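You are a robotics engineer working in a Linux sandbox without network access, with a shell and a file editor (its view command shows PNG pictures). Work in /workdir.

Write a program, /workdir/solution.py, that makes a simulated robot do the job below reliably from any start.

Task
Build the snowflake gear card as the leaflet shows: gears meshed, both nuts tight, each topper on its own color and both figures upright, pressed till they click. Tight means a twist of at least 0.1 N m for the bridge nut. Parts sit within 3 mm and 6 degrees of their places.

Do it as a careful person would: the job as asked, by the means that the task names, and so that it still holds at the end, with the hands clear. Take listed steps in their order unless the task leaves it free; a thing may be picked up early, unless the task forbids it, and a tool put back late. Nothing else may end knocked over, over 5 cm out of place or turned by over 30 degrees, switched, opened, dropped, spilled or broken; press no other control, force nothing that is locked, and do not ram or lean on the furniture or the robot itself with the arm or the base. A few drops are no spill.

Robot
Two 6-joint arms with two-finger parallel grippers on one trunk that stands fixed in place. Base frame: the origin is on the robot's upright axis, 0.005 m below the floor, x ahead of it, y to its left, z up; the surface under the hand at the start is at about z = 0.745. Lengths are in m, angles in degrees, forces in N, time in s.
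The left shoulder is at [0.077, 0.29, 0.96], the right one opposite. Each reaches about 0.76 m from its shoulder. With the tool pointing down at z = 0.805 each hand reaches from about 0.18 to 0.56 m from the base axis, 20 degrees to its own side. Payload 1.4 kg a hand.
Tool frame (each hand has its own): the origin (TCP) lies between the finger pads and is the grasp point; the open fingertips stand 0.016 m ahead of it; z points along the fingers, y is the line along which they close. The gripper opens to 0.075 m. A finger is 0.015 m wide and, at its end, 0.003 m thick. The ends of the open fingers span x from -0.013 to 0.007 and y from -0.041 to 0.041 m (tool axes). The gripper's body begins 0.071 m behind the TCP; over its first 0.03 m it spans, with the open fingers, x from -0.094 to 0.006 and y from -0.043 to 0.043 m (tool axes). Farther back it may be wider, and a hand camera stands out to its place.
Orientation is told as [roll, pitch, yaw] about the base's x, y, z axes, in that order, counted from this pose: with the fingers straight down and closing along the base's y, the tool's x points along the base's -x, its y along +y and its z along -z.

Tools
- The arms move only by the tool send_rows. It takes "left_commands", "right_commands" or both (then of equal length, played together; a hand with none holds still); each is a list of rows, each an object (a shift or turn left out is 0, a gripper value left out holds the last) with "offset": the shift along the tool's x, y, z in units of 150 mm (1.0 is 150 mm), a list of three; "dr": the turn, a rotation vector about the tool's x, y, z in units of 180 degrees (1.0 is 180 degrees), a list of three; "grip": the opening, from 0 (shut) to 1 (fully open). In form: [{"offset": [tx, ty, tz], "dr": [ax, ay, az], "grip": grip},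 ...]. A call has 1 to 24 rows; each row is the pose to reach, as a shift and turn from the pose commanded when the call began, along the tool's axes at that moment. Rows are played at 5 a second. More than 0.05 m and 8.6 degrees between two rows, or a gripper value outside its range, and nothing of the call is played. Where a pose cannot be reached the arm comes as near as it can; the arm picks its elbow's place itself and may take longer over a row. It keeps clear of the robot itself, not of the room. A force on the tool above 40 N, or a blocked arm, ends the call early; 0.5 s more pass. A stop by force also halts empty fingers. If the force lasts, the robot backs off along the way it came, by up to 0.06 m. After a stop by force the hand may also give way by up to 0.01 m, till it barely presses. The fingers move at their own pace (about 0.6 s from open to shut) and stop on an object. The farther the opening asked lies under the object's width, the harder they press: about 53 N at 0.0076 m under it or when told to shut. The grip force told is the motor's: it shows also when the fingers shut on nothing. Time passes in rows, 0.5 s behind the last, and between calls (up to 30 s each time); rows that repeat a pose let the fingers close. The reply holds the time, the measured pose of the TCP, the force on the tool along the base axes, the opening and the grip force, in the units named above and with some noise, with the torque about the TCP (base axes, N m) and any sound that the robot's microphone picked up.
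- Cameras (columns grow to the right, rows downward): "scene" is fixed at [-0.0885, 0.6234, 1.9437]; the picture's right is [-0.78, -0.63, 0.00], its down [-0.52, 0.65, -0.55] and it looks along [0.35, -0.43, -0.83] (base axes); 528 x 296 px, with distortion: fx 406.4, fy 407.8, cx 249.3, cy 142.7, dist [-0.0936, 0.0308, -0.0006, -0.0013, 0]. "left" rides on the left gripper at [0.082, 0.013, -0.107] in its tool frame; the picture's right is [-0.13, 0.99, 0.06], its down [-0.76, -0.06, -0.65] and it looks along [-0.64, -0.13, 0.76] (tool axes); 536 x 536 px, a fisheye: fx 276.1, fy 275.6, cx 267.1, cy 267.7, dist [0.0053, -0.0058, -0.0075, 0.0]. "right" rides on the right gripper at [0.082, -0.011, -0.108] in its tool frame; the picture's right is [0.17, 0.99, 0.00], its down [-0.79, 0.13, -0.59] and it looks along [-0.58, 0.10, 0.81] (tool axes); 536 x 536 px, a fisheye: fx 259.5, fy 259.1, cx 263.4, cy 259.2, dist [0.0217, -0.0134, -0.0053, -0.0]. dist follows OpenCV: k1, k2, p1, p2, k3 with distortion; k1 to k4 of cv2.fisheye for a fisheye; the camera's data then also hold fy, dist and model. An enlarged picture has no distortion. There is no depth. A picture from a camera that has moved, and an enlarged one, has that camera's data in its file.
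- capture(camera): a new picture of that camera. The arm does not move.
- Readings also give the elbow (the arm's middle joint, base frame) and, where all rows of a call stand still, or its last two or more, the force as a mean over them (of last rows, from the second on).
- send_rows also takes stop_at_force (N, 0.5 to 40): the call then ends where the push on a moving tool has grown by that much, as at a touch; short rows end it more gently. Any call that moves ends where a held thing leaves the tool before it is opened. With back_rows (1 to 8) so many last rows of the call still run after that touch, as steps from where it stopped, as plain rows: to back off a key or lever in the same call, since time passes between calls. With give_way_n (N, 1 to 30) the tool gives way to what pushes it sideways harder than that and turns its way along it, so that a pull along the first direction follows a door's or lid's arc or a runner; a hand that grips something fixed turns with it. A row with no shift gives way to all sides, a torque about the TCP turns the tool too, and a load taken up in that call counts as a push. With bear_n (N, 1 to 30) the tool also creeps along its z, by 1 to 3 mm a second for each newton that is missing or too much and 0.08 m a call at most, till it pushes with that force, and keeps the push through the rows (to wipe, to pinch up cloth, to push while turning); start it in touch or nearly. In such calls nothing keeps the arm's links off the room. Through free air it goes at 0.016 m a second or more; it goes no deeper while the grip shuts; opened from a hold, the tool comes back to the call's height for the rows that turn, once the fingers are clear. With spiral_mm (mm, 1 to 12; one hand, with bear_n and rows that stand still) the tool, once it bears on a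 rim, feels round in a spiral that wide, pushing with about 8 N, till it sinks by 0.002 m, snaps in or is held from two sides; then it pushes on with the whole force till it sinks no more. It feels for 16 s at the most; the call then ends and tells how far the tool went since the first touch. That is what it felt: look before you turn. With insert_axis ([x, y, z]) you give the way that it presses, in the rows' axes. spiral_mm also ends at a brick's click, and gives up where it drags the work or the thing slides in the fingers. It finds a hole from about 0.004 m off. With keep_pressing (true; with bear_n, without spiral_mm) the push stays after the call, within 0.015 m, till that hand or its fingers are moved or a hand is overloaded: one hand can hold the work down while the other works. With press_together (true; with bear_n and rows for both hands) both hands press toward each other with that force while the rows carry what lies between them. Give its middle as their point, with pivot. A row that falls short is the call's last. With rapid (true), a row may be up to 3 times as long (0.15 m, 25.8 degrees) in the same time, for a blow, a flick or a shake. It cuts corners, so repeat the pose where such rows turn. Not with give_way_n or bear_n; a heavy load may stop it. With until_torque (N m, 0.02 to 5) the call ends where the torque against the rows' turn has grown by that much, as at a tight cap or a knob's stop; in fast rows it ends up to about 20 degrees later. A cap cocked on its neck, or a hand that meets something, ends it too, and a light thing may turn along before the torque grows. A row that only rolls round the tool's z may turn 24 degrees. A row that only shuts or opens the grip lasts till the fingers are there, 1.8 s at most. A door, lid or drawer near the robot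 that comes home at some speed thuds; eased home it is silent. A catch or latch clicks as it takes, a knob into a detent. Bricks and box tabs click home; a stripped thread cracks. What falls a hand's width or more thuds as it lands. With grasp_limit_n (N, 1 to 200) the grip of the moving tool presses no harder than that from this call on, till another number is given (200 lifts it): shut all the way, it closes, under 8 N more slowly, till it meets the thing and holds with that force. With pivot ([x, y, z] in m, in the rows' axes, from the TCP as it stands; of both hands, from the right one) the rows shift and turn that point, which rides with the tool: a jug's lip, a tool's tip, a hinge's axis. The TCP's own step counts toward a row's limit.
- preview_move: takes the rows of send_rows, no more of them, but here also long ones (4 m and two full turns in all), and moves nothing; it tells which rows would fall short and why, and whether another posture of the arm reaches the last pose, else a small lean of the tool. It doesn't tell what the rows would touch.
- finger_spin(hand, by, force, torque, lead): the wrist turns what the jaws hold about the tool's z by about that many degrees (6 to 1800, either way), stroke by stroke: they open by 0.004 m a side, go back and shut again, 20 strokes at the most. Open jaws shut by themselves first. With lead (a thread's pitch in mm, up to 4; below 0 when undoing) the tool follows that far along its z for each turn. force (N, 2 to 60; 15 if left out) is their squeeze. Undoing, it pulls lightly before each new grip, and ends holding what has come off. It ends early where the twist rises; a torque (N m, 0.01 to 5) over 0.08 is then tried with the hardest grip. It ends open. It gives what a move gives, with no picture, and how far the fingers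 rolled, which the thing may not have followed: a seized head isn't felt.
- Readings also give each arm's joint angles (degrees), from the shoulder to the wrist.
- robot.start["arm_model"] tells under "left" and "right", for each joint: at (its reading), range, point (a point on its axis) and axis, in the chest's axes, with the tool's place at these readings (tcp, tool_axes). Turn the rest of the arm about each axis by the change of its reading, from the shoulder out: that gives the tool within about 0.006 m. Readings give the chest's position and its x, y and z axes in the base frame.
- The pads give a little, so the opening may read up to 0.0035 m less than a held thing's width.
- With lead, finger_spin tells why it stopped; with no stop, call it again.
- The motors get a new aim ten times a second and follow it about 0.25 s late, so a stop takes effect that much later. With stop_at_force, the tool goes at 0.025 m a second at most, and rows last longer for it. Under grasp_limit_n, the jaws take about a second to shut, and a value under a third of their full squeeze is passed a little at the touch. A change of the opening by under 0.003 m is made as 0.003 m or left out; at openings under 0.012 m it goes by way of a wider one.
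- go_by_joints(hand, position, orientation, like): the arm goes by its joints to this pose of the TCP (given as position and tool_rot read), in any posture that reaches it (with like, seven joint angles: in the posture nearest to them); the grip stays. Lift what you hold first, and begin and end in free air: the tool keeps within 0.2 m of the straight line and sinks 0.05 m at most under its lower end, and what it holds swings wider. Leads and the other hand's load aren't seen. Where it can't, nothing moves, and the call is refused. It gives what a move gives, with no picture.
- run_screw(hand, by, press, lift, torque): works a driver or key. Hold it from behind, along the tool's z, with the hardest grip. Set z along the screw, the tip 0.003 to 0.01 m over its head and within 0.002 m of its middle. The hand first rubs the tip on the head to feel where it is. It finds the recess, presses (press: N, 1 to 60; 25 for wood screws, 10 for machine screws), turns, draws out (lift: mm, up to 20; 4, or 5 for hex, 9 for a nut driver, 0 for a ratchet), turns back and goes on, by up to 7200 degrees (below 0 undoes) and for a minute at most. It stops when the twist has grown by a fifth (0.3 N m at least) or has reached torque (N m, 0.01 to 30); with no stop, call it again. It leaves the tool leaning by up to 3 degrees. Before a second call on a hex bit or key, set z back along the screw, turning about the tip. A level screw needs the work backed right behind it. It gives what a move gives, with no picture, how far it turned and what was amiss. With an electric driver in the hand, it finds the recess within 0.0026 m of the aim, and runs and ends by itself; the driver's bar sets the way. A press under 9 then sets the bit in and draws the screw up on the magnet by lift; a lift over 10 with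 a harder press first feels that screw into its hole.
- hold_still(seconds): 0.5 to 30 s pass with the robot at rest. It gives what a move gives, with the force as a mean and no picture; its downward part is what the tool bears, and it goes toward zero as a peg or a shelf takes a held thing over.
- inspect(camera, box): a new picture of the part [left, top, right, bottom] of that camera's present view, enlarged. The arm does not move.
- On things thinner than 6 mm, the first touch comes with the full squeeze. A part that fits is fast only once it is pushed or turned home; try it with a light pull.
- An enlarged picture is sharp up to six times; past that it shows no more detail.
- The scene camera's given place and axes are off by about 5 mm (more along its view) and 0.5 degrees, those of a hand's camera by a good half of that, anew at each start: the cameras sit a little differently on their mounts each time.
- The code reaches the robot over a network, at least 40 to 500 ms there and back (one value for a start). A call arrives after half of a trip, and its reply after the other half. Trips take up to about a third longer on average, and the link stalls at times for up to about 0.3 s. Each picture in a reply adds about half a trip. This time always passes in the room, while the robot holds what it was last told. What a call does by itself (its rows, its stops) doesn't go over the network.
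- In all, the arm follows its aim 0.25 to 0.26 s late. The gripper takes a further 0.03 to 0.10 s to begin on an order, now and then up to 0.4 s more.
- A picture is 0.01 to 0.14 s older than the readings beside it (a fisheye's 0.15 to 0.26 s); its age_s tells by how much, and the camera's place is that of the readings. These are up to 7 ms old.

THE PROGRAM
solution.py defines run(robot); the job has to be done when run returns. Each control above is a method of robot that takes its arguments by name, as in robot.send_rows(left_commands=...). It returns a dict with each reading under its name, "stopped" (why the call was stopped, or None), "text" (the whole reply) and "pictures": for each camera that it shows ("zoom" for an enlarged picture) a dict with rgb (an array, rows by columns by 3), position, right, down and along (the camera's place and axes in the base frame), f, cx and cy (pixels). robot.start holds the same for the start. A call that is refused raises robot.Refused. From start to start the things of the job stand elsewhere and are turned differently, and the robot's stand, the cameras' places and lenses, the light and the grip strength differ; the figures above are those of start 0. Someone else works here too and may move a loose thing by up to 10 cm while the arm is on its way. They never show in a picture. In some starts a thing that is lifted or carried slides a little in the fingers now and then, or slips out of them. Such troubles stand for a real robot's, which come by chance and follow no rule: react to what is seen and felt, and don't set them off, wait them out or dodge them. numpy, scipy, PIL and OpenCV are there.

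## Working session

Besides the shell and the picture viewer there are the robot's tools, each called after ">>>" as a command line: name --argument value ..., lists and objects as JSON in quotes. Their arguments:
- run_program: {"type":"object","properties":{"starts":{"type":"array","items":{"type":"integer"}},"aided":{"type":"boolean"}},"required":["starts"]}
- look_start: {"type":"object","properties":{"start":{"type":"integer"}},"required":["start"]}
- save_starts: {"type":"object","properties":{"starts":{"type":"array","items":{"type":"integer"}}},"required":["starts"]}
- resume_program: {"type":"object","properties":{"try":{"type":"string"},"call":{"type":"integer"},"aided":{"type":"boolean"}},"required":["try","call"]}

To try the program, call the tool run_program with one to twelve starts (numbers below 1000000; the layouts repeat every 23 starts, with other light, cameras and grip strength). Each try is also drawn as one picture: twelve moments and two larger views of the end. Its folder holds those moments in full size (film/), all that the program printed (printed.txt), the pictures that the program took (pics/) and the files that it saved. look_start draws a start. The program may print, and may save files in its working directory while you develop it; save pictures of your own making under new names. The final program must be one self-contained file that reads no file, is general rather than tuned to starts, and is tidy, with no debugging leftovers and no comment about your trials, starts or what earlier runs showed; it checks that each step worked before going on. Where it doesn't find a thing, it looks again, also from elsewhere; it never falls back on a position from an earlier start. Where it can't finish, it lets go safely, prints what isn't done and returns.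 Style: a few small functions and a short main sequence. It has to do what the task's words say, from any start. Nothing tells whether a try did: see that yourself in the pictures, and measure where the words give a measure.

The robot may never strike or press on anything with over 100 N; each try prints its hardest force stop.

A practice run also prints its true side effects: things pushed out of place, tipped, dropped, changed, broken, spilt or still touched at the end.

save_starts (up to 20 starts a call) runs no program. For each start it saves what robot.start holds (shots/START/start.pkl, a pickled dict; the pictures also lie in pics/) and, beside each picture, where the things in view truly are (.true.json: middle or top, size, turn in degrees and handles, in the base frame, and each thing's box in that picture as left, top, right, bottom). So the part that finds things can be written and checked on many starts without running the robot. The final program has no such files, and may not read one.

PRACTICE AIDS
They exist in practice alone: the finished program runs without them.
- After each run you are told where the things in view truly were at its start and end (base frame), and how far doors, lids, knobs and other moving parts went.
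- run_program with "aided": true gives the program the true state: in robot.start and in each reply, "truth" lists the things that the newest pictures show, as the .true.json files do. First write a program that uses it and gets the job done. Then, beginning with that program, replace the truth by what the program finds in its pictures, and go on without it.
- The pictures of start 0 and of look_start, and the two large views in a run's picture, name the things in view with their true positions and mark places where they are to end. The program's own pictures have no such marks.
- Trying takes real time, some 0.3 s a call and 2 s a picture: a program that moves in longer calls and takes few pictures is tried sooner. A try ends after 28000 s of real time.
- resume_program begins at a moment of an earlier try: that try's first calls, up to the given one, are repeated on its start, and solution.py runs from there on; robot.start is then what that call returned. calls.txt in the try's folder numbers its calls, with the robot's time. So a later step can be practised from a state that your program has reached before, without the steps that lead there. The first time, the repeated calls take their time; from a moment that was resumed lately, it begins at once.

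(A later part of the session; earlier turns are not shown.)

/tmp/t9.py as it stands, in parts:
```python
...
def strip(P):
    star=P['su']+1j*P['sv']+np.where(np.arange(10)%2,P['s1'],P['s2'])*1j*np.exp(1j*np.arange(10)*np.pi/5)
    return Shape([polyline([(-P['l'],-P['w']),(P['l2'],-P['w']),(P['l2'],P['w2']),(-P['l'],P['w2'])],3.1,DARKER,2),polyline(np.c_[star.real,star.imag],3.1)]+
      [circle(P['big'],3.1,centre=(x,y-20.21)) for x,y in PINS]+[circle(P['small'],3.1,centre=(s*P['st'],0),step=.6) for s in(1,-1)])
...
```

```bash
cd /workdir; cat src/g_handle.py; rm -rf runs/037*/pics
```

```text
# ---------------------------------------------------------------- handling parts

def unseen_turn(kind, pose):
    """The share of a pose's turn after which a part of that kind looks the same."""
    return yaw(pose) - (kind.period and wrap(yaw(pose), kind.period))


def track(bench, arm, part, least=.55):
    """Corrects a part's pose by a close look. Returns the share of its edges seen, or 0 if it was not there."""
    kind, unit, before = part.kind, bench.unit, part.pose
    plane = before @ frame(kind.mark * unit)
    shot = arm.look() if kind is STRIP else arm.zoom(plane[:3, 3], kind.radius * unit + 14)
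    level = frame(plane[:3, 3], Z * yaw(plane)) @ frame(-kind.mark * unit)
    fits = [fit(shot, BETWEEN_FINGERS.get(kind, kind), inv(shot.pose) @ guess, unit, reaches + (8, 5, 3, 2), (4, 4, 3, lean, lean, .1))
            for guess, lean in ((before, .06), (level, .004)) for reaches in ((), (16, 12), (32, 24, 16, 12))]
    fits = [(shot.pose @ seen, share) for seen, share in fits]
    if max(share for _, share in fits) < kind.bars[1] + .12:
        hints = [pose for on in (plane, frame(plane[:3, 3])) for _, _, pose in leads(shot, [kind], on, 50, unit)[:2]]
        fits += [found for found in (settle(shot, kind, pose, unit) for pose in hints) if same_place(part, Part(kind, found[0]), unit)]
    pose, share = max(fits, key=lambda found: found[1] - tilt(found[0]) / 4)
    LOG("  track %.2f %d" % (share, len(fits)), (pose - before)[:3, 3], rotvec(inv(before) @ pose) / DEG, "tilt %.1f" % (tilt(pose) / DEG))
    SHOW(shot, kind, inv(shot.pose) @ pose)
    if share < least:
        return 0
    part.pose = pose @ frame(turn=-Z * unseen_turn(kind, inv(before) @ pose))
    return share


class Load:
    """A part in a hand. `held` is its pose in the hand, `seat` the pose that it is meant for on the card."""

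    def __init__(self, bench, arm, part, held, seat):
        self.bench, self.arm, self.part, self.held, self.seat = bench, arm, part, held, seat
        self.arm.clicked = False

    def hand(self, height=0, turn=0, aside=0j):
        """Where the hand is when the part is that far off its seat."""
        return self.bench.card @ frame((aside.real, aside.imag, height)) @ self.seat @ frame(turn=Z * turn) @ inv(self.held)

    def offset(self):
        """How far the part is off its seat: height, turn, aside."""
        pose = inv(self.bench.card) @ self.arm.pose @ self.held
        x, y, z = (pose - self.seat)[:3, 3]
        return z, yaw(inv(self.seat) @ pose), x + 1j * y

    def move(self, steps, **options):
        """Moves the part through offsets from its seat."""
        self.arm.follow([self.arm.solve(self.hand(*step)) for step in steps], **options)
        LOG("   at", np.array([self.offset()[2].real, self.offset()[2].imag, self.offset()[0]]), self.arm.twist)

    def look(self):
        """Sees how the part sits in the hand."""
        self.part.pose = self.arm.pose @ self.held
        if self.arm.width < 5 or not track(self.bench, self.arm, self.part, .33):
            raise Trouble("the part is not in the hand as it should be")
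        self.held = inv(self.arm.pose) @ self.part.pose
        LOG("  seen", (inv(self.bench.card) @ self.part.pose - self.seat)[:3, 3], rotvec(inv(self.bench.card @ self.seat) @ self.part.pose) / DEG)

    def carry(self, height):
        """Carries the part to that height over its seat, turned the way that suits the arm best."""
        bench, kind = self.bench, self.part.kind
        step = 5 * DEG if kind is TOPPER or not kind.period else kind.period
        seats = self.seat @ np.array([frame(turn=Z * angle) for angle in np.arange(0, 2 * np.pi - .01, step)])
        costs = awkwardness(bench, self.arm, bench.card @ seats @ inv(self.held), self.part)
        LOG("  carry %.1f" % costs.min())
        if costs.min() == np.inf:
            raise Trouble("the part's place is out of reach")
        self.seat = seats[costs.argmin()]
        bench.travel(self.arm, self.hand(height), load=apply(self.held, kind.edges[::4, :3] * (1, 1, 0) * bench.unit))

    def lift(self):
        self.arm.lift(30)
        self.look()

    def let_go(self):
        """Opens the hand. Tells whether the part is then seen between the fingers."""
        self.part.pose, self.bench.load = self.arm.pose @ self.held, None
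        self.arm.grip(self.arm.width + 2 * PLAY + 2)
        return track(self.bench, self.arm, self.part)


def on_pin(bench, part, goal):
    """Whether a part is well down on the pin at its goal."""
    x, y, z = (part.pose - goal)[:3, 3]
    return np.hypot(x, y) < 6 and z < part.kind.slide.mean() * bench.unit


def look_around(bench, arm, part):
    """Forgets a loose part, and notes what lies around its place."""
    bench.loose.remove(part)
    point = np.r_[apply(part.pose, part.kind.mark * bench.unit)[:2], bench.card[2, 3] + 2]
    bench.overlook(arm, point, 300)
    bench.learn(bench.spot(arm.zoom(point, 120), point, 150))


def sight(bench, arm, part):
    """Makes sure that a loose part lies where and how it is thought to."""
    share = track(bench, arm, part)
    if part.kind is NUT and share < .7 and face_down(arm.zoom(part.pose[:3, 3], 32), part, max(share, .5), bench.unit):
        part.kind = FALLEN[NUT][0]
        raise Trouble("the nut lies on its face")
    if not share:
        look_around(bench, arm, part)
        raise Trouble("the part is not where it was")


def approach(bench, part):
    """Brings the nearer camera close to a part. Returns its arm."""
    arm = bench.nearest_arm(part.pose[:3, 3])
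    bench.overlook(arm, part.pose[:3, 3], 210, lean=10 * DEG, ahead=15 * DEG)
    if Part(CARD, bench.card).gap(part.pose[:3, 3], bench.unit) < 40:
        bench.see_card(arm)
    return arm


def examine(bench, part):
    sight(bench, approach(bench, part), part)


def straddle(bench, arm, part, grip, width):
    """Brings the open fingers down round a part; narrows them where they land on a neighbour."""
    height, snug, bias = (part.kind.height - part.kind.holds[0, 2]) * bench.unit + 9, width + 2 * PLAY, np.zeros(3)
    roomy = snug + 2 * np.clip(bench.clearance(apply(part.pose @ grip, hand_points(arm, snug + 8)), part) - 1, 0, 4)
    bench.travel(arm, raised(part.pose @ grip, height + 14), opening=roomy + 20)
    sight(bench, arm, part)
    arm.glide(raised(part.pose @ grip, height), opening=roomy)
    for opening in (snug, snug - 2, snug - 3, snug - 3):
        arm.lower(part.pose @ grip, height, bias)
        if not track(bench, arm, part, .4) or norm(rotvec(inv(arm.pose) @ part.pose @ grip)) > 12 * DEG:
            raise Trouble("the part has moved")
        miss = (arm.pose - part.pose @ grip)[:3, 3]
        if norm(miss / (2.5, 2.5, 3.2 if part.kind is STRIP else 1.5)) < 1:
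            return
        if miss[2] > 1.2:
            arm.grip(opening)
        bias, height = bias - .6 * np.clip(miss, -3, 3), max(5, miss[2] + 3)


def take(bench, part, goal):
    """Grips a part in a way that suits its goal."""
    cost, arm, grip, width = best_grip(bench, part, goal)
    LOG("PICK", part.kind.name, part.colour, "%.1f" % cost, arm.name, "lean %.0f roll %.0f" % (np.arcsin(-grip[2, 0]) / DEG, grip[2, 1] / DEG), part.pose[:3, 3])
    if cost == np.inf:
        raise Trouble("the part cannot be taken")
    straddle(bench, arm, part, grip, width)
    arm.grip(0)
    LOG("  gripped %.1f of %.1f" % (arm.width, width), (arm.pose - part.pose @ grip)[:3, 3])
    if abs(arm.width + PAD_GIVE - width) > 4:
        raise Trouble("the fingers missed the part")
    held = inv(arm.pose) @ part.pose
    squared = frame(Z * 10, np.cross(Y, held[:3, 2]) * held[1, 2]) @ frame(Z * -10)    # the jaws straighten what they hold
    bench.load = Load(bench, arm, part, squared @ held, inv(bench.card) @ goal)
    return bench.load


def put_down(load):
    """Sets a held part down at a free place."""
    load.carry(25)
    with contextlib.suppress(Trouble):
        load.look()
    load.arm.lower(load.hand(), 25, -2 * Z)
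    load.let_go()
    load.arm.lift(40)


def relay(bench, part, place):
    if place is None:
        raise Trouble("there is no way to move the " + part.kind.name)
    load = take(bench, part, place)
    load.lift()
    put_down(load)


def set_aside(bench, part):
    examine(bench, part)
    relay(bench, part, best_stop(bench, part)[1])


def stand_up(bench, part, lies):
    """Turns a fallen part from its face onto its rim, and from its rim upright."""
    for kind in lies[lies.index(part.kind):]:
        part.kind = kind
        place, goal = tipping_place(bench, part)
        clear_the_way(bench, part, inv(bench.card) @ goal)
        relay(bench, part, goal)
        part.pose = place
    look_around(bench, bench.working, part)


def find_fallen(bench, lies, views):
    """Looks closely at what may be a part in one of these lies, till one bears that out."""
    suspects = sorted((part for view in views for part in bench.suspects(*view, lies)), key=lambda part: -part.merit)
    for n, part in enumerate(suspects[:40]):
        if sum(same_place(part, other, bench.unit) for other in suspects[:n]) < 2:
            LOG("SUSPECT", part.kind.name, "%.2f" % part.merit, part.pose[:3, 3], len(suspects))
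            with contextlib.suppress(Trouble):
                if track(bench, approach(bench, part), part):
                    return bench.learn([part])


def seek(bench, kind, colour, goal):
    """A loose part of a kind and colour, near a goal. If none is known: looks again, for a fallen one, and under the strip."""
    def known():
        return [part for part in bench.loose if part.kind is kind and part.doubt(colour) < .15]

    lies = FALLEN.get(kind, [])
    for turn in (50, -50, 0, None):
        for part in [part for part in bench.loose if part.kind in lies][:1]:
            stand_up(bench, part, lies)
        if parts := sorted(known(), key=lambda part: part.off_colour(colour) if colour else -part.merit):
            return min(parts[:1 if colour else bench.lacking(kind)], key=lambda part: norm((part.pose - goal)[:3, 3]))
        if turn is None:
            raise LookupError(f"the {kind.name} is nowhere to be seen")
        for strip in [part for part in bench.loose if part.kind is STRIP and not turn]:
            set_aside(bench, strip)
        views = survey(bench, turn * DEG)
        if not known():
            find_fallen(bench, lies, views)


def clear_the_way(bench, part, seat):
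    """Moves what hems a part in, or the part itself, till one grip will take it to its seat."""
    for _ in range(5):
        examine(bench, part)
        if on_pin(bench, part, goal := bench.card @ seat):
            return
        if covers := [other for room, other in neighbours(bench, part, range(2, 25, 2)) if room < -1]:
            set_aside(bench, covers[0])
            continue
        direct = best_grip(bench, part, goal)[0]
        detour, stop = best_stop(bench, part, goal)
        LOG("WAY", part.kind.name, "%.1f %.1f" % (direct, detour))
        close = [other for room, other in neighbours(bench, part, [0]) if room < 30]
        if close and min(direct, detour) > TIGHT_SPOT:
            set_aside(bench, close[0])
        elif detour < direct:
            relay(bench, part, stop)
        else:
            return


def fetch(bench, part, seat):
    """Takes a part and carries it over its pin, unless it is on that already."""
    load = take(bench, part, bench.card @ seat)
    if on_pin(bench, part, bench.card @ seat):
        load.seat = seat @ frame(turn=Z * unseen_turn(part.kind, inv(bench.card @ seat) @ part.pose))
    else:
        load.lift()
        load.carry(part.kind.slide[0] * bench.unit + 20)
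        bench.find_card(load.arm)
        load.look()
    return load


def press_home(load, most):
    """Presses a part harder and harder, by that many newtons at the most, till it clicks. Tells whether it did."""
    for force in range(8, most + 1, 7):
        if load.arm.clicked:
            break
        with contextlib.suppress(Stopped):
            load.arm.press(force)
        LOG("   press", force, load.arm.clicked)
    load.arm.relax()
    return load.arm.clicked


def rub(load, height, middle, heading):
    """Rubs a part about, and turns it to and fro, on what holds it up."""
    kind, share = load.part.kind, np.arange(1, 23) / 22
    twist = kind.period / 2 if kind in GEARS else 1 * DEG if kind.period > np.pi else 3 * DEG
    sweeps = 4 * np.sin(4 * np.pi * share) * np.exp(1j * (np.pi * share + heading))
    load.move(zip(itertools.repeat(height - 5), twist * np.sin(2 * np.pi * share), middle + sweeps))


def slide_on(load):
    """Lowers a part over its pin. Where it is held up, rubs it about, and tries anew a little to the side."""
    tip, foot = load.part.kind.slide * load.bench.unit
    height, bias = min(tip, load.offset()[0]), 0j

    def down():
        return load.offset()[0] < foot + 1.5

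    def home():
        return press_home(load, min(36, 8 + attempt * (7 if down() else 2))) if load.part.kind in SNAPPING else down()

    for attempt in range(12):
        aim, top = .35 * attempt ** .5 * np.exp(2.4j * attempt), max(height, foot + 4) + 6
        load.arm.glide(load.hand(top, 0, aim + bias), 5)
        load.bench.find_card(load.arm)
        load.look()
        caught = down()                                   # the card has come up with the part
        load.move([(top + (foot - 1 - top) * share, 0, aim + bias) for share in np.r_[0, 0, eased(int((top - foot) / 2) + 3)]])
        height, _, aside = load.offset()
        if home() or caught and load.part.kind not in SNAPPING:
            LOG("  ON after", attempt, caught)
            return
        rub(load, height, aim, attempt)
        height, bias = load.offset()[0], .7 * bias + .35 * (aim - aside)
        if home():
            LOG("  ON after", attempt, "rubbed")
            return
    raise Trouble("the part does not go on")


def clear_hands(bench):
    """Opens the hands where they are, lifts them and parks them."""
    for arm in bench.arms:
        with contextlib.suppress(Trouble):
            arm.relax()
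            arm.grip(arm.width + 2 * PLAY + 2)
            arm.lift(40 * (arm.pose[2, 3] < 850))
    for arm in bench.arms:
        with contextlib.suppress(Trouble):
            bench.park(arm)
    bench.load = bench.working = None


def unload(load):
    """Gets rid of a part that is still held: leaves it on its pin if it is there, or else puts it down."""
    bench, part = load.bench, load.part
    part.pose = load.arm.pose @ load.held
    if load.arm.clicked and part.kind in SNAPPING:
        bench.add(part, load.seat)
    elif load.arm.width > 3 and not on_pin(bench, part, bench.card @ load.seat):
        places = free_places(bench, part)
        for place in places[awkwardness(bench, load.arm, places @ inv(load.held), part).argsort()[:9:2]]:
            with contextlib.suppress(Trouble):
                load.seat = inv(bench.card) @ place
                load.arm.lift(30 * (load.offset()[0] < 50))
                return put_down(load)


def recover(bench):
    """After a mishap: empties and clears the hands, and finds the card again."""
    if bench.load:
        unload(bench.load)
    clear_hands(bench)
    for arm in bench.arms:
        with contextlib.suppress(Trouble):
            bench.travel(arm, overview_pose(arm), opening=75)
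            return bench.find_card(arm)


# ---------------------------------------------------------------- tightening a nut

HOLDING_FORCE = 14    # N on the card
SEATING_TWIST = .13   # N m at which a stroke ends
TIGHT_TWIST = .2      # N m beyond the joints' friction


def hold_card(bench, arm, swept):
    pose = holding_pose(bench, arm, swept)
    bench.travel(arm, raised(bench.card @ pose, 40), opening=0)
    bench.find_card(arm)
    arm.lower(bench.card @ pose, 40, -Z)
    arm.press(HOLDING_FORCE)


def nut_height(load):
    """How high the nut between the open fingers stands over its seat."""
    bench, arm = load.bench, load.arm
    bench.find_card(arm)
    pose = bench.card @ bench.built[load.part]
    shot = arm.zoom(apply(pose, Z * 8), 26)
    seen, share = max((fit(shot, NUT, inv(shot.pose) @ pose, bench.unit, reaches + (8, 5, 3, 2), (.3, .3, 2, 1e-3, 1e-3, 1e-4))
                       for reaches in ((), (16, 12), (32, 24, 16, 12))), key=lambda found: found[1])
    height = (inv(bench.card @ load.seat) @ shot.pose @ seen)[2, 3]
    LOG("  nut %.2f" % share, (inv(bench.card @ load.seat) @ shot.pose @ seen)[:3, 3], pose[:2, 3])
    if share < .4:
        SHOW(shot, NUT, seen)
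        raise Trouble("the nut is not on its stud")
    bench.built[load.part] = raised(load.seat, height)
    return height


def pull_tight(load, span, friction):
    """Turns a seated nut on in small steps, as far as the stroke goes. Tells whether the twist was reached."""
    load.arm.partner.press(HOLDING_FORCE)
    height, turn, aside = load.offset()
    turn = wrap(turn + span / 2) - span / 2
    for angle in np.arange(turn, max(-span, turn - 36 * DEG), -3 * DEG):
        load.move([(height, angle, aside)])
        if load.arm.twist - friction > TIGHT_TWIST:
            return True
    return False


def run_down(load, span):
    """Turns a nut stroke by stroke till it is tight."""
    bench, arm, frictions = load.bench, load.arm, [.05]
    home, opening, shares = bench.card @ load.seat, arm.width, np.linspace(0, 1, round(span / HEADINGS[1]) + 1)
    for _ in range(int(12 * 2 * np.pi / span)):
        if not np.any(arm.partner.strain):
            arm.partner.press(HOLDING_FORCE)
        height = nut_height(load)
        homeward = np.clip((inv(bench.card) @ home - load.seat)[:2, 3], -4, 4) @ (1, 1j)
        load.move([(height,)])
        arm.grip(0)
        options = {"rapid": True} if height > 2 else {"until_torque": SEATING_TWIST}
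        try:
            load.move([(height - share, -span * share, homeward * share) for share in shares[1:]], **options)
            frictions.append(arm.twist)
        except Stopped:
            if pull_tight(load, span, np.median(frictions)):
                arm.grip(opening)
                return nut_height(load) < 1.5
        arm.grip(opening)
        turn = wrap(load.offset()[1] + span / 2) - span / 2
        load.move([(height, turn * share) for share in shares[-2::-1]], rapid=True)
    return False
```

```bash
cd /workdir; cat src/h_main.py tools/knock.py tools/ed.py tools/lg.sh tools/show.py
```

```text
# ---------------------------------------------------------------- the leaflet's steps

def accept(bench, part, seat):
    """Counts a part as fitted if it sits right on its pin; a nut may stand high yet. Tells whether it does."""
    off = inv(bench.card @ seat) @ part.pose
    right = on_pin(bench, part, bench.card @ seat) and tilt(off) < 5 * DEG and (part.kind is NUT or norm(off[:3, 3]) < 3)
    if right:
        bench.add(part, seat @ frame(Z * off[2, 3], Z * yaw(off)))
    return right


def fit_part(bench, kind, spot, height=0, turn=0, colour=None):
    """Fetches a part and puts it on its pin at a spot of the card."""
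    seat = frame(np.array([*spot, height]) * bench.unit, Z * turn)
    if any(part.kind is kind and norm((place - seat)[:2, 3]) < 5 for part, place in bench.built.items()):
        return
    part = seek(bench, kind, colour, bench.card @ seat)
    clear_the_way(bench, part, seat)
    if kind not in SNAPPING and accept(bench, part, seat):
        return
    load = fetch(bench, part, seat)
    slide_on(load)
    if kind in SNAPPING and load.arm.clicked:
        bench.add(part, load.seat)
    seen = load.let_go() and bench.see_card(load.arm)
    LOG("  FREE", seen, (inv(bench.card @ load.seat) @ part.pose)[:3, 3], rotvec(inv(bench.card @ load.seat) @ part.pose) / DEG)
    load.arm.lift(40)
    if not (part in bench.built or seen and accept(bench, part, seat)):
        raise Trouble("the part does not sit right")


def fit_gear(bench, n):
    """Puts gear n on its pin, turned so that its teeth fall into the gaps of the one before."""
    turn = 0
    for part, seat in bench.built.items():
        if n and part.kind is GEARS[n - 1]:
            line = np.arctan2(*np.subtract(PINS[n], PINS[n - 1])[::-1])
            turn = line + np.pi + (np.pi + (line - yaw(seat)) * TEETH[n - 1]) / TEETH[n]
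    fit_part(bench, GEARS[n], PINS[n], turn=turn)


def tighten(bench, side):
    """Screws the nut on one side down, while the other hand holds the card."""
    arm = bench.arms[side]
    nut = next(part for part, seat in bench.built.items() if part.kind is NUT and seat[0, 3] * arm.side < 0)
    grip, span = widest_stroke(bench, arm, nut)
    seat = raised(bench.built[nut], NUT_SEAT * bench.unit - bench.built[nut][2, 3])
    load, opening = Load(bench, arm, nut, inv(grip), seat), NUT.holds[0, 4] * bench.unit + 13
    swept = np.vstack([apply(load.hand(0, turn), hand_points(arm, opening)) for turn in np.linspace(0, -span, 13)])
    hold_card(bench, arm.partner, swept)
    bench.swing(arm, raised(nut.pose @ grip, 30), opening=opening)
    bench.find_card(arm)
    arm.lower(nut.pose @ grip, 30)
    if not run_down(load, span):
        raise Trouble("the nut does not come tight on the strip")
    clear_hands(bench)


def leaflet_steps():
    """Each step's name, its function and that function's arguments."""
    sides = list(enumerate(["left", "right"]))
    return [*[(colour + " gear", fit_gear, n) for n, colour in enumerate(COLOURS)],
            *[(side + " spacer", fit_part, SPACER, STUDS[n]) for n, side in sides],
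            ("bridge strip", fit_part, STRIP, np.mean(STUDS, 0), SPACER.height),
            *[step for n, side in sides for step in ((side + " nut", fit_part, NUT, STUDS[n], NUT_SEAT),
                                                     (f"tightening the {side} nut", tighten, n))],
            *[(COLOURS[n] + " topper", fit_part, TOPPER, PINS[n], TOPPER_SEAT, 0, COLOURS[n]) for n in reversed(range(6))],
            ("gingerbread man", fit_part, MAN, PEGS[0]),
            ("mug", fit_part, MUG, PEGS[1])]


def persist(bench, tries, step, *arguments):
    """Does a step; after a mishap, tidies up and does it again."""
    for bench.mishaps in range(tries):
        try:
            return step(bench, *arguments)
        except Trouble:
            LOG("TROUBLE", bench.mishaps, TRACE())
            recover(bench)
            if bench.mishaps == tries - 1:
                raise


def run(robot):
    bench, to_do = Bench(robot), leaflet_steps()
    try:
        persist(bench, 3, calibrate)
        survey(bench)
        while to_do:
            persist(bench, 8, *to_do[0][1:])
            to_do.pop(0)
        print("The card is built.")
    except (Trouble, LookupError) as trouble:
        print(f"Stopped: {trouble}. Not done: {', '.join(step[0] for step in to_do)}.")
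    finally:
        clear_hands(bench)
from dev import *
def knock(L,B,part,face):
    k=part.kind; k.righted=L.tipped(L.from_below(k),*((115,36) if face else (90,4))); lean=k.lean; k.lean=-40; L.grips.cache_clear(); F=L.Fallen; L.Fallen=L.Kind; fp=L.free_places; L.free_places=lambda *a:fp(*a)[:60]
    try:
        place,goal=L.tipping_place(B,part); L.Fallen=F; L.clear_the_way(B,part,L.inv(B.card)@goal); L.Fallen=L.Kind; L.relay(B,part,goal); part.pose=place
    finally: k.lean=lean; L.grips.cache_clear(); L.Fallen=F; L.free_places=fp
def choose(L,B,st):
    tops=[p for p in B.loose if p.kind is L.TOPPER]; one=lambda k,i=0:[p for p in B.loose if p.kind is k][i]; tops.sort(key=lambda p:p.colour)
    return [(tops[st%6],st%3!=0),(one(L.NUT),st%4!=0),(one([L.MAN,L.MUG][st%2]),True),(one(L.SPACER),False) if st%2 else (tops[(st+3)%6],st%4==0)]
def experiment(robot):
    def patch(L,R,B):
        def all_(b):
            todo=[]
            for part,face in choose(L,B,R.st):
                R.log('KNOCK',part.kind.name,part.colour,face)
                try: knock(L,B,part,face); todo.append(part)
                except L.Trouble: R.log('KNOCK FAILED',L.TRACE()); L.recover(B)
            B.loose=[p for p in B.loose if p not in todo]; survey=L.survey; cache={}
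            def sv(b,turn=0):
                if turn not in cache: cache[turn]=survey(b,turn)
                return cache[turn]
            L.survey=sv; sv(B,50*L.DEG); doubt=L.Part.doubt
            for part in todo:
                k=part.kind; L.Part.doubt=doubt if k.count!=2 else lambda s,c:sum(p.kind is k for p in B.loose)<2
                steps.append((f'rescue {k.name} {part.colour}',))
                def get(b):
                    p=L.seek(b,k,part.colour,part.pose)
                    for p in [q for q in B.loose if q.kind is k] if k.count==2 else [p]: L.examine(b,p)
                    R.log('RESCUED',k.name,b.mishaps); print('rescued',k.name,b.mishaps)
                try: L.persist(B,4,get)
                except (L.Trouble,LookupError) as e: R.log('GIVEN UP',k.name,e); print('given up',k.name,e)
        steps=[('knock',all_)]; L.leaflet_steps=lambda:steps[:1]
    full(robot,patch=patch)
def sub(p,a,b):
    p='/workdir/'+p; s=open(p).read(); assert s.count(a)==1,(p,a,s.count(a)); open(p,'w').write(s.replace(a,b))
def cut(p,a,b,new):
    p='/workdir/'+p; s=open(p).read(); i=s.index(a); j=s.index(b,i) if b else len(s); open(p,'w').write(s[:i]+new+s[j:])
A,B,C,D,E,F,G,H='src/a_core.py','src/b_vision.py','src/c_kit.py','src/d_calib.py','src/e_bench.py','src/f_plan.py','src/g_handle.py','src/h_main.py'
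#!/bin/bash
awk -F'|' -v a=$2 -v b=$3 '$1>=a && $1<=b' /workdir/runs/$1/log.txt | grep -vE "${4:-NOTHING}" | sed -E 's/\|[0-9]+//; s/  */ /g; s/\[ /[/g; s/ \]/]/g; s/ < persist:[0-9]+//; s/:[0-9]+//g; s/; the commanded pose is now the measured one//' | cut -c1-${W:-150}
import sys,glob; sys.path.insert(0,'/workdir/tools')
from dev import *
# show.py size run:lo:hi ...
size=int(sys.argv[1]); F=[]
for a in sys.argv[2:]:
    run,lo,hi=a.split(':'); F+=[(run,f) for f in sorted(glob.glob(f'/workdir/runs/{run}/show/*.jpg')) if int(lo)<=int(f[-8:-4])<=int(hi)]
sheet([text(cv2.imread(f)[...,::-1],r[9:],45,.7) for r,f in F],min(len(F),1800//size),size=size); print(len(F))
```

```bash
cd /workdir; tools/lg.sh 037_start63 108 128; echo; tools/lg.sh 037_start60 135 163; echo;  tools/lg.sh 037_start62 107 125; ls runs/037_start63/show | head -20
```

```text
108 SURVEY [] {'gingerbread man': -1} ['pink', 'green', 'teal', 'yellow', 'blue', 'red']
108 === STEP 0 red gear cpu 33
108 KNOCK topper red False
108 TIPPING [1.52 1.8 1.91 1.92] [565.49 -244.12 745.23] yaw 87
111 track 0.87 6 [-0.41 0.87 3.87] [-0.14 1.15 0.06] tilt 0.9
111 WAY topper 1.3 inf
111 PICK topper red 1.4 right lean -40 roll 0 [333.08 -47.99 747.51]
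114 track 0.93 6 [0.31 -1.58 1.76] [-1.64 -0.44 0.02] tilt 1.1
116 lower 17 [0.27 1.42 3.27] bias [0. 0. 0.]
117 track 0.88 6 [-0.13 0.66 -1.2] [0.79 0.68 0.02] tilt 0.0
119 lower 7 [0.36 0.49 6.29] bias [-0.1 -0.61 -1.8]
120 track 0.85 6 [0.08 -0.37 -0.39] [0.27 0.12 -0.03] tilt 0.3
122 lower 10 [0.16 0.31 6.62] bias [-0.4 -1.2 -3.6]
123 track 0.90 6 [0.41 0.93 0.04] [0.11 0.14 -0.22] tilt 0.5
125 lower 10 [0.54 0.08 7.1] bias [-0.31 -0.86 -5.4]
126 track 0.91 6 [0.36 0.1 -0.23] [-0.07 -0.17 0.08] tilt 0.3
128 gripped 0.0 of 26.9 [6.31 3.92 7.36]
128 KNOCK FAILED take < relay < knock < all_ the fingers missed the part

135 card 0.95 1 [-0.07 -0.16 -0.38] tilt 0.2
135 KNOCK nut None False
135 TIPPING [2.15 2.32 2.48 2.57] [520.19 -123.28 746.27] yaw 50
137 track 0.93 6 [-0.32 -0.39 2.92] [0.57 -0.64 0.] tilt 1.2
137 WAY nut 2.0 inf
137 PICK nut None 2.1 left lean -40 roll 0 [241.2 95.65 746.94]
140 track 0.72 8 [-0.33 0.4 -0.22] [0.69 0.95 0.] tilt 0.0
142 lower 17 [1.05 0.29 2.62] bias [0. 0. 0.]
143 track 0.78 6 [0.02 -0.41 -0.05] [-0.15 -0.25 -0.] tilt 0.3
145 lower 5 [-0.76 0.93 1.93] bias [-0.76 -0.35 -1.42]
146 track 0.75 6 [-0.13 0.11 -0.06] [0.09 0.25 0.] tilt 0.1
148 lower 5 [1.76 -1.13 2.06] bias [-0.48 -0.8 -2.59]
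149 track 0.78 6 [0.52 -0.02 0.17] [0.03 -0.03 0.] tilt 0.0
151 lower 5 [1.23 -0.84 1.4] bias [-1.29 -0.09 -3.72]
152 track 0.80 6 [-0.21 0.14 -0.33] [-0.13 0.08 0.] tilt 0.2
154 gripped 21.4 of 23.0 [1.44 -1.08 1.72]
156 track 0.72 8 [1.08 -0.87 5.14] [-2.39 1.1 0.] tilt 3.0
156 seen [-248.05 -261.58 18.22] [81.34 40.68 -37.51]
156 carry 0.6
159 track 0.73 7 [-0.18 0.05 0.] [0.44 1.18 0.] tilt 88.8
159 seen [-2.3 0.62 25.7] [0.43 1.61 0.18]
160 lower 25 [-2.05 2.1 -4.59] bias [-0. -0. -2.]
162 track 0.61 7 [-1.35 -2.02 -0.1] [-1.48 0.37 0.] tilt 88.2
163 KNOCK gingerbread man None True
163 TIPPING [16.04 16.23 16.29 16.4] [365.23 -77.6 746.27] yaw 20

107 SURVEY [('blue gear', None)] {} ['pink', 'teal', 'green', 'blue', 'red', 'yellow']
107 === STEP 0 red gear cpu 47
107 KNOCK topper pink True
107 TIPPING [3.14 3.89 4.36 6.05] [367.41 270.54 740.37] yaw 151
109 track 0.95 6 [-0.67 -0.47 2.06] [-8.13 4.49 0.49] tilt 2.3
109 WAY topper 3.3 inf
109 PICK topper pink 3.9 right lean -45 roll 0 [330.61 -201.45 738.86]
111 track 0.93 6 [-2.05 -1.24 -0.89] [-1.4 0.43 -0.25] tilt 1.4
113 lower 16 [2.05 0.45 13.32] bias [0. 0. 0.]
114 track 0.90 6 [0.07 -0.08 -1.28] [0.19 -0.37 0.01] tilt 1.8
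116 lower 17 [-2.49 -0.63 15.62] bias [-1.22 -0.22 -1.8]
117 track 0.83 6 [0.23 -0.05 -0.65] [0.02 0.2 0.03] tilt 1.6
119 lower 19 [-1.22 -0.14 16.99] bias [0.47 0.14 -3.6]
120 track 0.87 6 [0.02 -0.31 0.24] [0.2 -0.22 -0.02] tilt 1.9
122 lower 20 [0. 0.39 15.58] bias [1.18 0.11 -5.4]
123 track 0.86 6 [0.28 0.3 -0.51] [-0.05 0.24 0.07] tilt 1.6
125 gripped 0.0 of 25.2 [0.57 0.62 15.91]
125 KNOCK FAILED take < relay < knock < all_ the fingers missed the part
0111.jpg
0114.jpg
0117.jpg
0120.jpg
0123.jpg
0126.jpg
0139.jpg
0145.jpg
0148.jpg
0151.jpg
0154.jpg
0157.jpg
0171.jpg
0174.jpg
0177.jpg
0180.jpg
0183.jpg
0186.jpg
0200.jpg
0203.jpg
```

```bash
cd /workdir; python tools/show.py 360 037_start63:111:128 037_start60:137:162
```

```text
15
```

View /tmp/m.png

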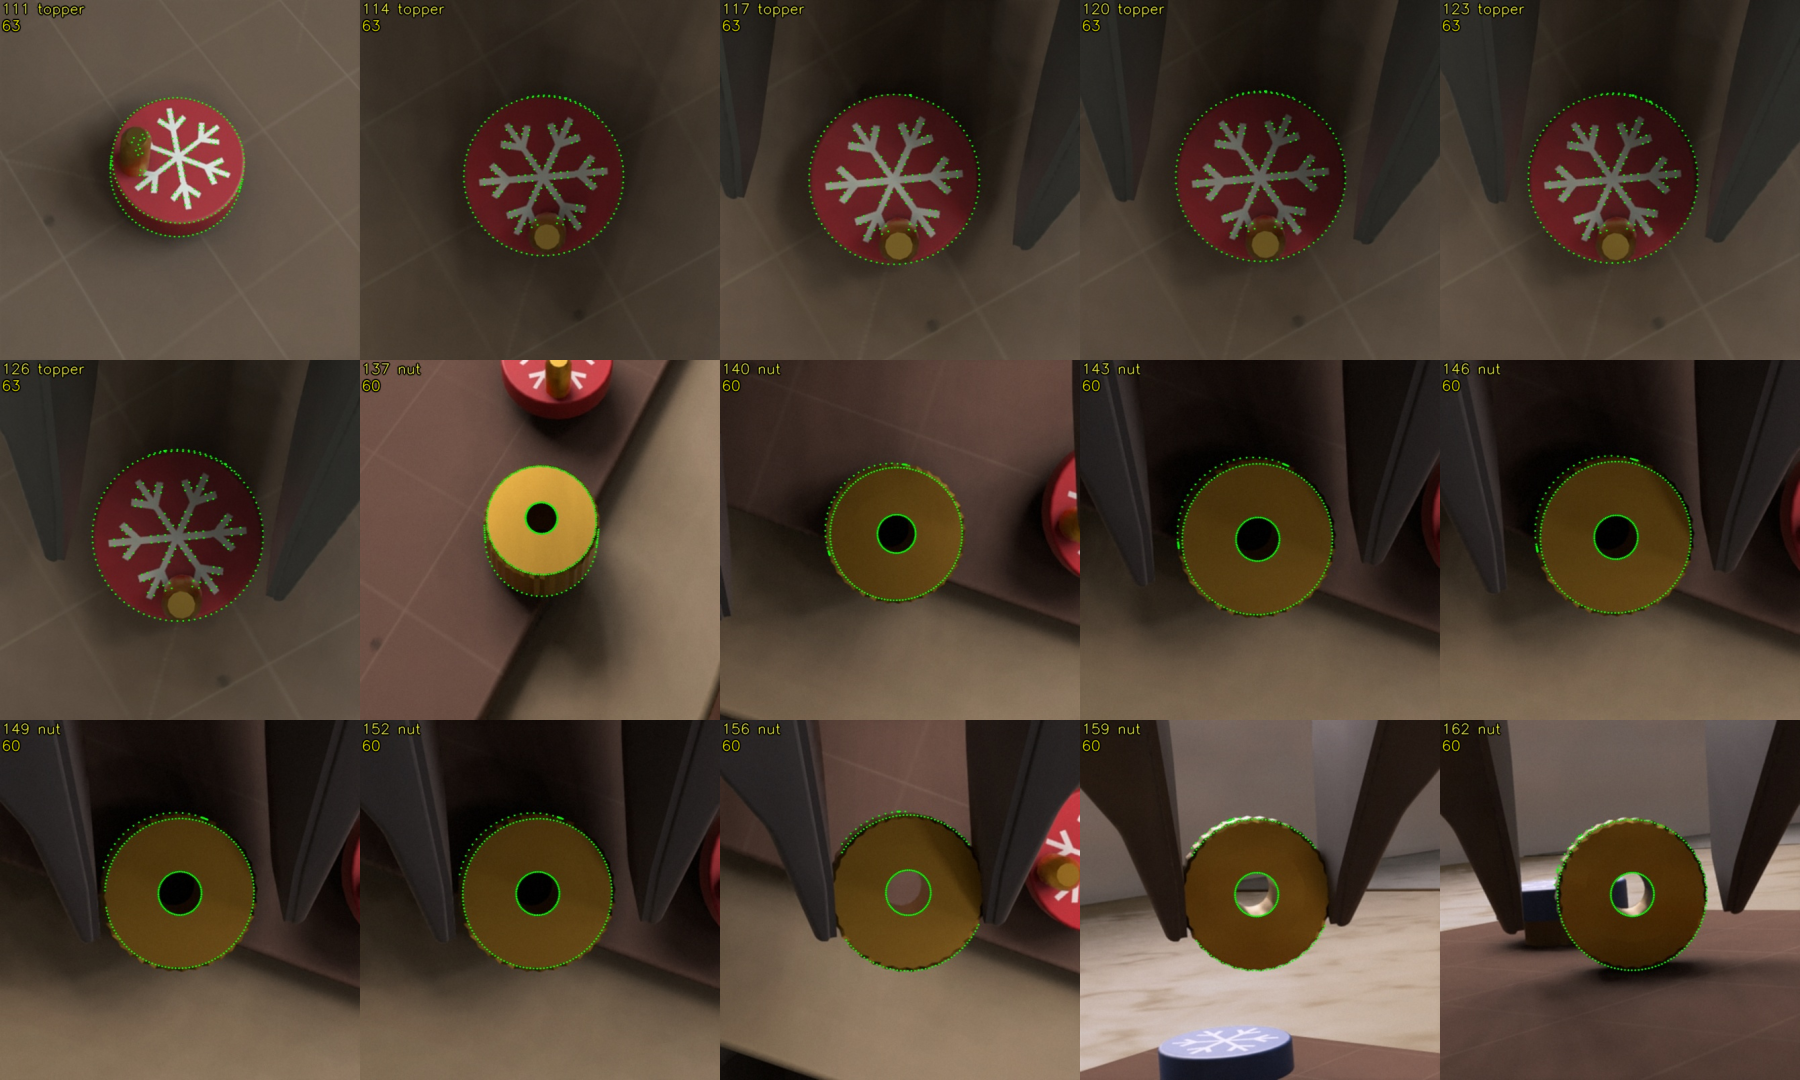

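```bash
cd /workdir; cat > /tmp/g1.py <<'E'
import glob,re
for f in sorted(glob.glob('runs/037_start*/log.txt')):
    cur=None
    for l in open(f):
        if ' PICK ' in l:
            if cur: print(cur,hs)
            m=re.search(r'PICK (.*) (\S+) (left|right) lean (\S+) roll (\S+) (.*)',l); cur=(f[14:16],l.split('|')[0],m[1],m[3],int(m[4]),m[6].strip()); hs=[]
        elif cur and 'lower' in l:
            hs.append(float(re.search(r'\[(.*?)\]',l)[1].split()[2]))
        elif cur and 'gripped' in l:
            print(cur,hs,l.split('gripped')[1][:14]); cur=None
E
python /tmp/g1.py | sort -t, -k5,5n | sed -E "s/  */ /g; s/'//g" | cut -c1-150
```

```text
(60, 109, topper blue, right, -45, [ 549.56 -174.39 744.95]) [6.46, 18.42, 8.69, 6.79] 0.0 of 25.9 [
(60, 189, gingerbread man None, left, -45, [327.07 310.84 746.42]) [17.91, 21.06, 21.42, 22.99]
(60, 217, topper red, left, -45, [257.86 62.06 746.73]) [10.98, 12.09, 15.68, 16.6] 4.3 of 25.9 [
(61, 110, topper green, right, -45, [ 621.33 -145.09 751.61]) [11.23, 11.64, 12.24, 11.84] 0.0 of 26.5 [
(61, 160, nut None, left, -45, [439.45 42.86 753.95]) [10.61, 12.11, 11.46, 11.81] 0.0 of 23.6 [
(60, 137, nut None, left, -40, [241.2 95.65 746.94]) [2.62, 1.93, 2.06, 1.4] 21.4 of 23.0 
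(60, 168, gingerbread man None, left, -35, [262.95 -26.18 748.08]) [0.18, 0.52] 27.4 of 29.4 
(61, 139, nut None, right, -35, [ 475.74 -310.82 753.17]) [-1.24] 21.8 of 23.6 
(60, 298, nut on its rim None, right, 20, [ 521.05 -128.2 748.59]) []
(60, 317, nut on its rim None, right, 25, [ 520.61 -128.2 747.45]) []
(60, 336, nut on its rim None, right, 25, [ 520.79 -128.06 748.27]) []Traceback (most recent call last):
  File "/tmp/g1.py", line 9, in <module>
    hs.append(float(re.search(r'\[(.*?)\]',l)[1].split()[2]))
                    ~~~~~~~~~~~~~~~~~~~~~~~~~^^^
TypeError: 'NoneType' object is not subscriptable
```

```bash
cd /workdir; sed -i "s/elif cur and 'lower' in l:/elif cur and '  lower ' in l:/" /tmp/g1.py; python /tmp/g1.py | sort -t, -k5,5n | sed -E "s/  */ /g; s/'//g; s/ None//; s/gingerbread //" | awk 'NR%3==0 || !/-45,/' | cut -c1-150
```

```text
(60, 217, topper red, left, -45, [257.86 62.06 746.73]) [10.98, 12.09, 15.68, 16.6] 4.3 of 25.9 [
(61, 187, mug, left, -45, [374.88 325.04 746.6 ]) [15.01, 15.02]
(62, 165, man, right, -45, [ 440.5 -330.44 742.13]) [10.75, 13.06, 12.88, 13.1] 0.0 of 28.6 [
(64, 146, man, right, -45, [357.41 -32.99 743.61]) [11.55, 12.64, 12.19, 13.33] 0.0 of 32.4 [
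(65, 207, mug, right, -45, [444.82 132.88 747.34]) [19.8, 19.1, 19.75, 19.2] 0.0 of 40.7 [
(67, 110, topper green, right, -45, [ 584.32 -312.39 752.98]) [5.87, 5.88, 19.01, 8.49] 0.0 of 26.7 [
(67, 218, spacer, right, -45, [ 433.43 -292.77 755.2 ]) [6.04, 6.71, 6.69, 6.85] 0.0 of 15.8 [
(68, 238, topper yellow, right, -45, [ 245.78 -348.93 744.66]) [19.32, 19.58, 19.0, 18.88] 0.0 of 27.5 [
(70, 187, man, right, -45, [ 397.1 -204.72 748.37]) [14.5, 14.99, 15.02, 14.99] 0.0 of 29.1 [
(60, 137, nut, left, -40, [241.2 95.65 746.94]) [2.62, 1.93, 2.06, 1.4] 21.4 of 23.0 
(61, 212, spacer, right, -40, [ 354.92 -271.92 754.77]) [3.1, 4.12, 5.02, 3.44] 14.4 of 15.7 
(63, 111, topper red, right, -40, [333.08 -47.99 747.51]) [3.27, 6.29, 6.62, 7.1] 0.0 of 26.9 [
(63, 200, spacer, right, -40, [ 475.55 -407.36 745.45]) [2.09, 4.94, 8.9, 12.62] 0.0 of 16.0 [
(64, 128, nut, right, -40, [ 309.03 -100.59 743.39]) [-0.54] 23.4 of 25.4 
(65, 242, spacer, right, -40, [ 338.79 -262.48 747.32]) [3.45, 7.77, 11.36, 2.99] 13.3 of 15.8 
(66, 126, topper blue, left, -40, [453.77 -63.3 754.67]) [17.64, 18.66, 8.08, 14.62] 0.0 of 28.1 [
(66, 216, topper red, right, -40, [ 470.41 -196.84 754.5 ]) [-0.4] 26.5 of 28.1 
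(68, 171, nut, right, -40, [ 261.99 -293.12 744. ]) [2.33, 1.53] 23.1 of 24.5 
(69, 111, topper red, right, -40, [ 424.27 -195.09 754.89]) []
(70, 216, topper green, right, -40, [ 570.94 -129.76 747.82]) [12.6, 15.84, 20.02, 8.58] 0.0 of 25.6 [
(71, 208, spacer, right, -40, [ 530.69 -294.99 757.44]) [4.16, 2.66, 7.94, 14.17] 0.0 of 14.8 [
(60, 168, man, left, -35, [262.95 -26.18 748.08]) [0.18, 0.52] 27.4 of 29.4 
(61, 139, nut, right, -35, [ 475.74 -310.82 753.17]) [-1.24] 21.8 of 23.6 
(62, 196, topper yellow, right, -35, [ 624.85 -167.18 738.58]) [0.16] 23.0 of 25.2 
(64, 111, topper teal, left, -35, [576.96 70.26 743.72]) []
(64, 175, topper green, right, -35, [ 567.39 -113.53 742.85]) [4.4, 7.47, 12.16, 12.65] 0.0 of 28.6 [
(67, 139, nut, right, -35, [ 420.67 -176.41 754.36]) [-0.17] 21.6 of 23.7 
(68, 110, topper pink, right, -35, [ 510.65 -179.17 743.75]) [11.34, 7.04, 5.69, 5.39] 25.2 of 27.5 
(68, 192, man, right, -35, [ 199.8 -371.32 744.4 ]) [-0.35] 29.1 of 31.2 
(65, 138, nut, right, -30, [ 440.94 -249.43 747.15]) [0.01] 21.8 of 23.7 
(69, 130, nut, right, -30, [ 377.23 -252.9 755.47]) [-0.49] 24.0 of 25.4 
(70, 171, man, right, -30, [ 371.32 -162.72 748.9 ]) [-0.52] 27.0 of 29.1 
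(65, 183, mug, left, -25, [447.65 233.05 745.6 ]) [0.54, 0.2, 0.0, -0.17] 35.2 of 37.4 
(71, 190, mug, right, -10, [408.01 -0.95 758.25]) []
(62, 320, strip, left, 10, [390.77 -26.04 751.29]) [-1.26, 1.56, -3.43, 2.53] 38.1 of 39.3 
(66, 345, strip, left, 10, [413.06 102.7 761.04]) [4.09, 3.68, 3.27, 3.28] 42.8 of 43.7 
(60, 298, nut on its rim, right, 20, [ 521.05 -128.2 748.59]) []
(61, 293, spacer on its rim, right, 20, [ 593.71 -349.93 752.76]) [1.98, -3.16, 0.53] 13.7 of 15.7 
(61, 316, spacer on its rim, right, 20, [ 479.82 -319.61 753.62]) []
(61, 333, spacer on its rim, right, 20, [ 479.52 -319.39 753.5 ]) []
(61, 351, spacer on its rim, right, 20, [ 479.53 -319.54 753.36]) [-0.13]
(65, 322, spacer on its rim, right, 20, [ 529.43 -420.5 772.61]) []
(65, 341, spacer on its rim, right, 20, [ 530.85 -420.56 770.32]) []
(65, 360, spacer on its rim, right, 20, [ 531.01 -420.96 771.39]) []
(60, 317, nut on its rim, right, 25, [ 520.61 -128.2 747.45]) []
(60, 336, nut on its rim, right, 25, [ 520.79 -128.06 748.27]) []
(71, 108, topper yellow, right, 30, [ 648.45 -244.15 756.79]) [2.82, -1.65, -0.18] 23.3 of 25.0 
(66, 109, topper blue, right, 40, [632.15 -53.13 752.42]) [0.31] 26.5 of 28.1 
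```

```bash
cd /workdir; ls runs/037_start63 runs/037_start63/film
```

```text
runs/037_start63:
calls.txt
film
film.png
follow.pkl
lib.py
log.txt
printed.txt
rec.pkl
show
solution.py
state_108.pkl

runs/037_start63/film:
00_0s.png
01_27s.png
02_56s.png
03_83s.png
04_111s.png
05_143s.png
06_180s.png
07_255s.png
08_325s.png
09_412s.png
10_517s.png
11_626s.png
```

```bash
cd /workdir; grep -h PICK runs/03[346]_start*/log.txt | sed -E 's/.*lean (\S+) roll.*/\1/' | sort -n | uniq -c | tr '\n' ';'; echo; grep -h "STROKE PLAN" runs/03[346]_start*/log.txt | sed -E 's/.*lean (\S+) span.*/\1/' | sort -n | uniq -c | tr '\n' ';'; echo; tools/lg.sh 037_start60 292 302; echo; tools/lg.sh 037_start61 289 321; echo; tools/lg.sh 037_start65 318 328; python tools/show.py 300 037_start60:292:302 037_start61:289:321 037_start65:318:328
```

```text
      2 -30;      1 -25;      2 -20;      6 -15;      5 -10;     11 -5;     11 0;      7 5;     74 10;     75 15;     65 20;     67 25;     56 30;     43 35;     35 40;      1 44;     26 45;
     27 10;      1 15;      2 20;      9 25;      1 30;      6 35;
292 SURVEY [] {'teal gear': 1, 'topper': 1, 'nut': -1} ['teal', 'pink', 'blue', 'green', 'yellow', 'red', 'blue']
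292 === STEP 1 green gear cpu 180
292 SUSPECT nut on its rim 0.22 [521.61 -129.79 747.24] 15
293 TEXT stops so far: 1, the hardest at 40 N
294 track 0.40 7 [5.42 2.54 -11.39] [-3.78 0.79 -3.24] tilt 5.3
294 SUSPECT nut on its rim 0.15 [521.98 -128.3 747.38] 15
295 TEXT stops so far: 1, the hardest at 40 N
296 track 0.66 8 [-0.99 0.22 0.39] [1.08 0.01 0.13] tilt 0.0
296 TIPPING [2.18 2.54 2.77 2.82] [340.98 -140.14 746.27] yaw 50
297 TEXT stops so far: 1, the hardest at 40 N
298 track 0.68 6 [0.06 -0.13 0.82] [-0.03 0. 0.08] tilt 0.0
298 WAY nut on its rim 2.2 inf
298 PICK nut on its rim None 2.2 right lean 20 roll 0 [521.05 -128.2 748.59]
299 TEXT stops so far: 1, the hardest at 40 N
300 track 0.38 8 [-0.93 2.08 -0.48] [1.12 -0. 0.04] tilt 1.1
301 TEXT stops so far: 1, the hardest at 40 N
302 TROUBLE 0 sight < straddle < take < relay < stand_up < seek < get the part is not where it was

289 SURVEY [] {'gingerbread man': 1, 'spacer': -1} ['yellow', 'green', 'pink', 'teal', 'blue', 'red']
289 === STEP 1 green gear cpu 157
289 SUSPECT spacer on its rim 0.23 [594. -353.79 759.] 17
290 TEXT stops so far: 1, the hardest at 51 N
291 track 0.80 6 [-0.67 3.63 -7.26] [-1.1 31.44 0.23] tilt 0.0
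291 TIPPING [18.36 18.71 19.08 19.28] [423.66 -226.71 752.99] yaw 27
292 TEXT stops so far: 1, the hardest at 51 N
293 track 0.74 6 [0.39 0.24 1.03] [0.02 -0.01 0.03] tilt 0.0
293 WAY spacer on its rim inf 9.0
293 PICK spacer on its rim None 2.7 right lean 20 roll 0 [593.71 -349.93 752.76]
294 TEXT stops so far: 1, the hardest at 51 N
295 track 0.64 9 [-0.4 0.17 -1.35] [-0.03 0.01 0.07] tilt 0.0
296 TEXT stops so far: 1, the hardest at 51 N
297 TEXT stops so far: 1, the hardest at 51 N
297 lower 21 [1.35 -0.2 1.98] bias [0. 0. 0.]
298 track 0.53 8 [-0.12 -0.14 0.06] [-0.02 0. -0.11] tilt 0.0
299 TEXT stops so far: 1, the hardest at 51 N
300 TEXT stops so far: 1, the hardest at 51 N
300 lower 5 [-0.86 0.15 -3.16] bias [-0.83 0.1 -0.99]
301 track 0.53 8 [-0.4 -0.05 -0.49] [-0.08 -0.01 0.1] tilt 0.1
302 TEXT stops so far: 1, the hardest at 51 N
302 lower 5 [0.49 -0.09 0.53] bias [-0.49 -0.04 0.75]
303 track 0.53 8 [0.36 -0.01 0.58] [0.08 0.01 -0.11] tilt 0.0
304 TEXT stops so far: 1, the hardest at 51 N
304 gripped 13.7 of 15.7 [-0.18 -0.05 -0.3]
305 TEXT stops so far: 1, the hardest at 51 N
306 track 0.80 6 [-0.28 0.32 -0.15] [0.24 -0.05 0.21] tilt 0.0
306 seen [23.08 114.54 26.62] [-0.02 -0.05 131.84]
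306 carry 1.1
307 TEXT stops so far: 1, the hardest at 51 N
308 TEXT stops so far: 1, the hardest at 51 N
309 track 0.47 8 [-0.1 -0.02 -0.24] [-0.35 0.01 -0.14] tilt 0.6
309 seen [-0.02 -0.28 24.18] [-0.58 -0.11 -0.33]
310 TEXT stops so far: 1, the hardest at 51 N
310 lower 25 [1.4 0.16 0.56] bias [-0. -0. -2.]
311 TEXT stops so far: 1, the hardest at 51 N
312 track 0.54 8 [-0.27 0.52 -0.08] [0.48 -0.39 0.27] tilt 0.1
313 TEXT stops so far: 1, the hardest at 51 N
314 TEXT stops so far: 1, the hardest at 51 N
315 TEXT stops so far: 1, the hardest at 51 N
316 track 0.66 9 [-0.24 0.1 0.08] [0.43 0.03 0.01] tilt 0.4
316 WAY spacer on its rim 2.4 inf
316 PICK spacer on its rim None 2.4 right lean 20 roll 0 [479.82 -319.61 753.62]
317 TEXT stops so far: 1, the hardest at 51 N
318 track 0.74 10 [-0.36 -0.4 -0.49] [0. 0.24 179.88] tilt 0.4
319 TEXT right hand out of reach, approached as far as the arm can: row 15 (row 15: joint 6 at its end (1 is at the shoulder); short by 0.002 m and 7.
319 TEXT stops so far: 1, the hardest at 51 N
320 TEXT stops so far: 1, the hardest at 51 N
321 TEXT stops so far: 1, the hardest at 51 N
321 TROUBLE 0 play < follow < glide < straddle < take < relay < stand_up < seek < get out of reach

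318 SURVEY [] {'spacer': -1} ['yellow', 'teal', 'blue', 'pink', 'red', 'green']
318 === STEP 1 green gear cpu 181
318 SUSPECT spacer on its rim 0.08 [529.72 -418.61 771.77] 12
320 track 0.58 6 [-0.09 -1.56 -0.2] [11.84 8.56 2.72] tilt 0.1
320 TIPPING [3.02 3.21 3.28 4.02] [387.02 -318.96 747.04] yaw 11
322 track 0.56 6 [-0.2 -0.33 1.05] [0.64 0.02 -0.09] tilt 0.8
322 WAY spacer on its rim 2.9 inf
322 PICK spacer on its rim None 2.9 right lean 20 roll 0 [529.43 -420.5 772.61]
325 track 0.24 6 [1.11 1.12 -1.13] [0.26 -0.1 -0.88] tilt 1.0
328 TROUBLE 0 sight < straddle < take < relay < stand_up < seek < get the part is not where it was
18
```

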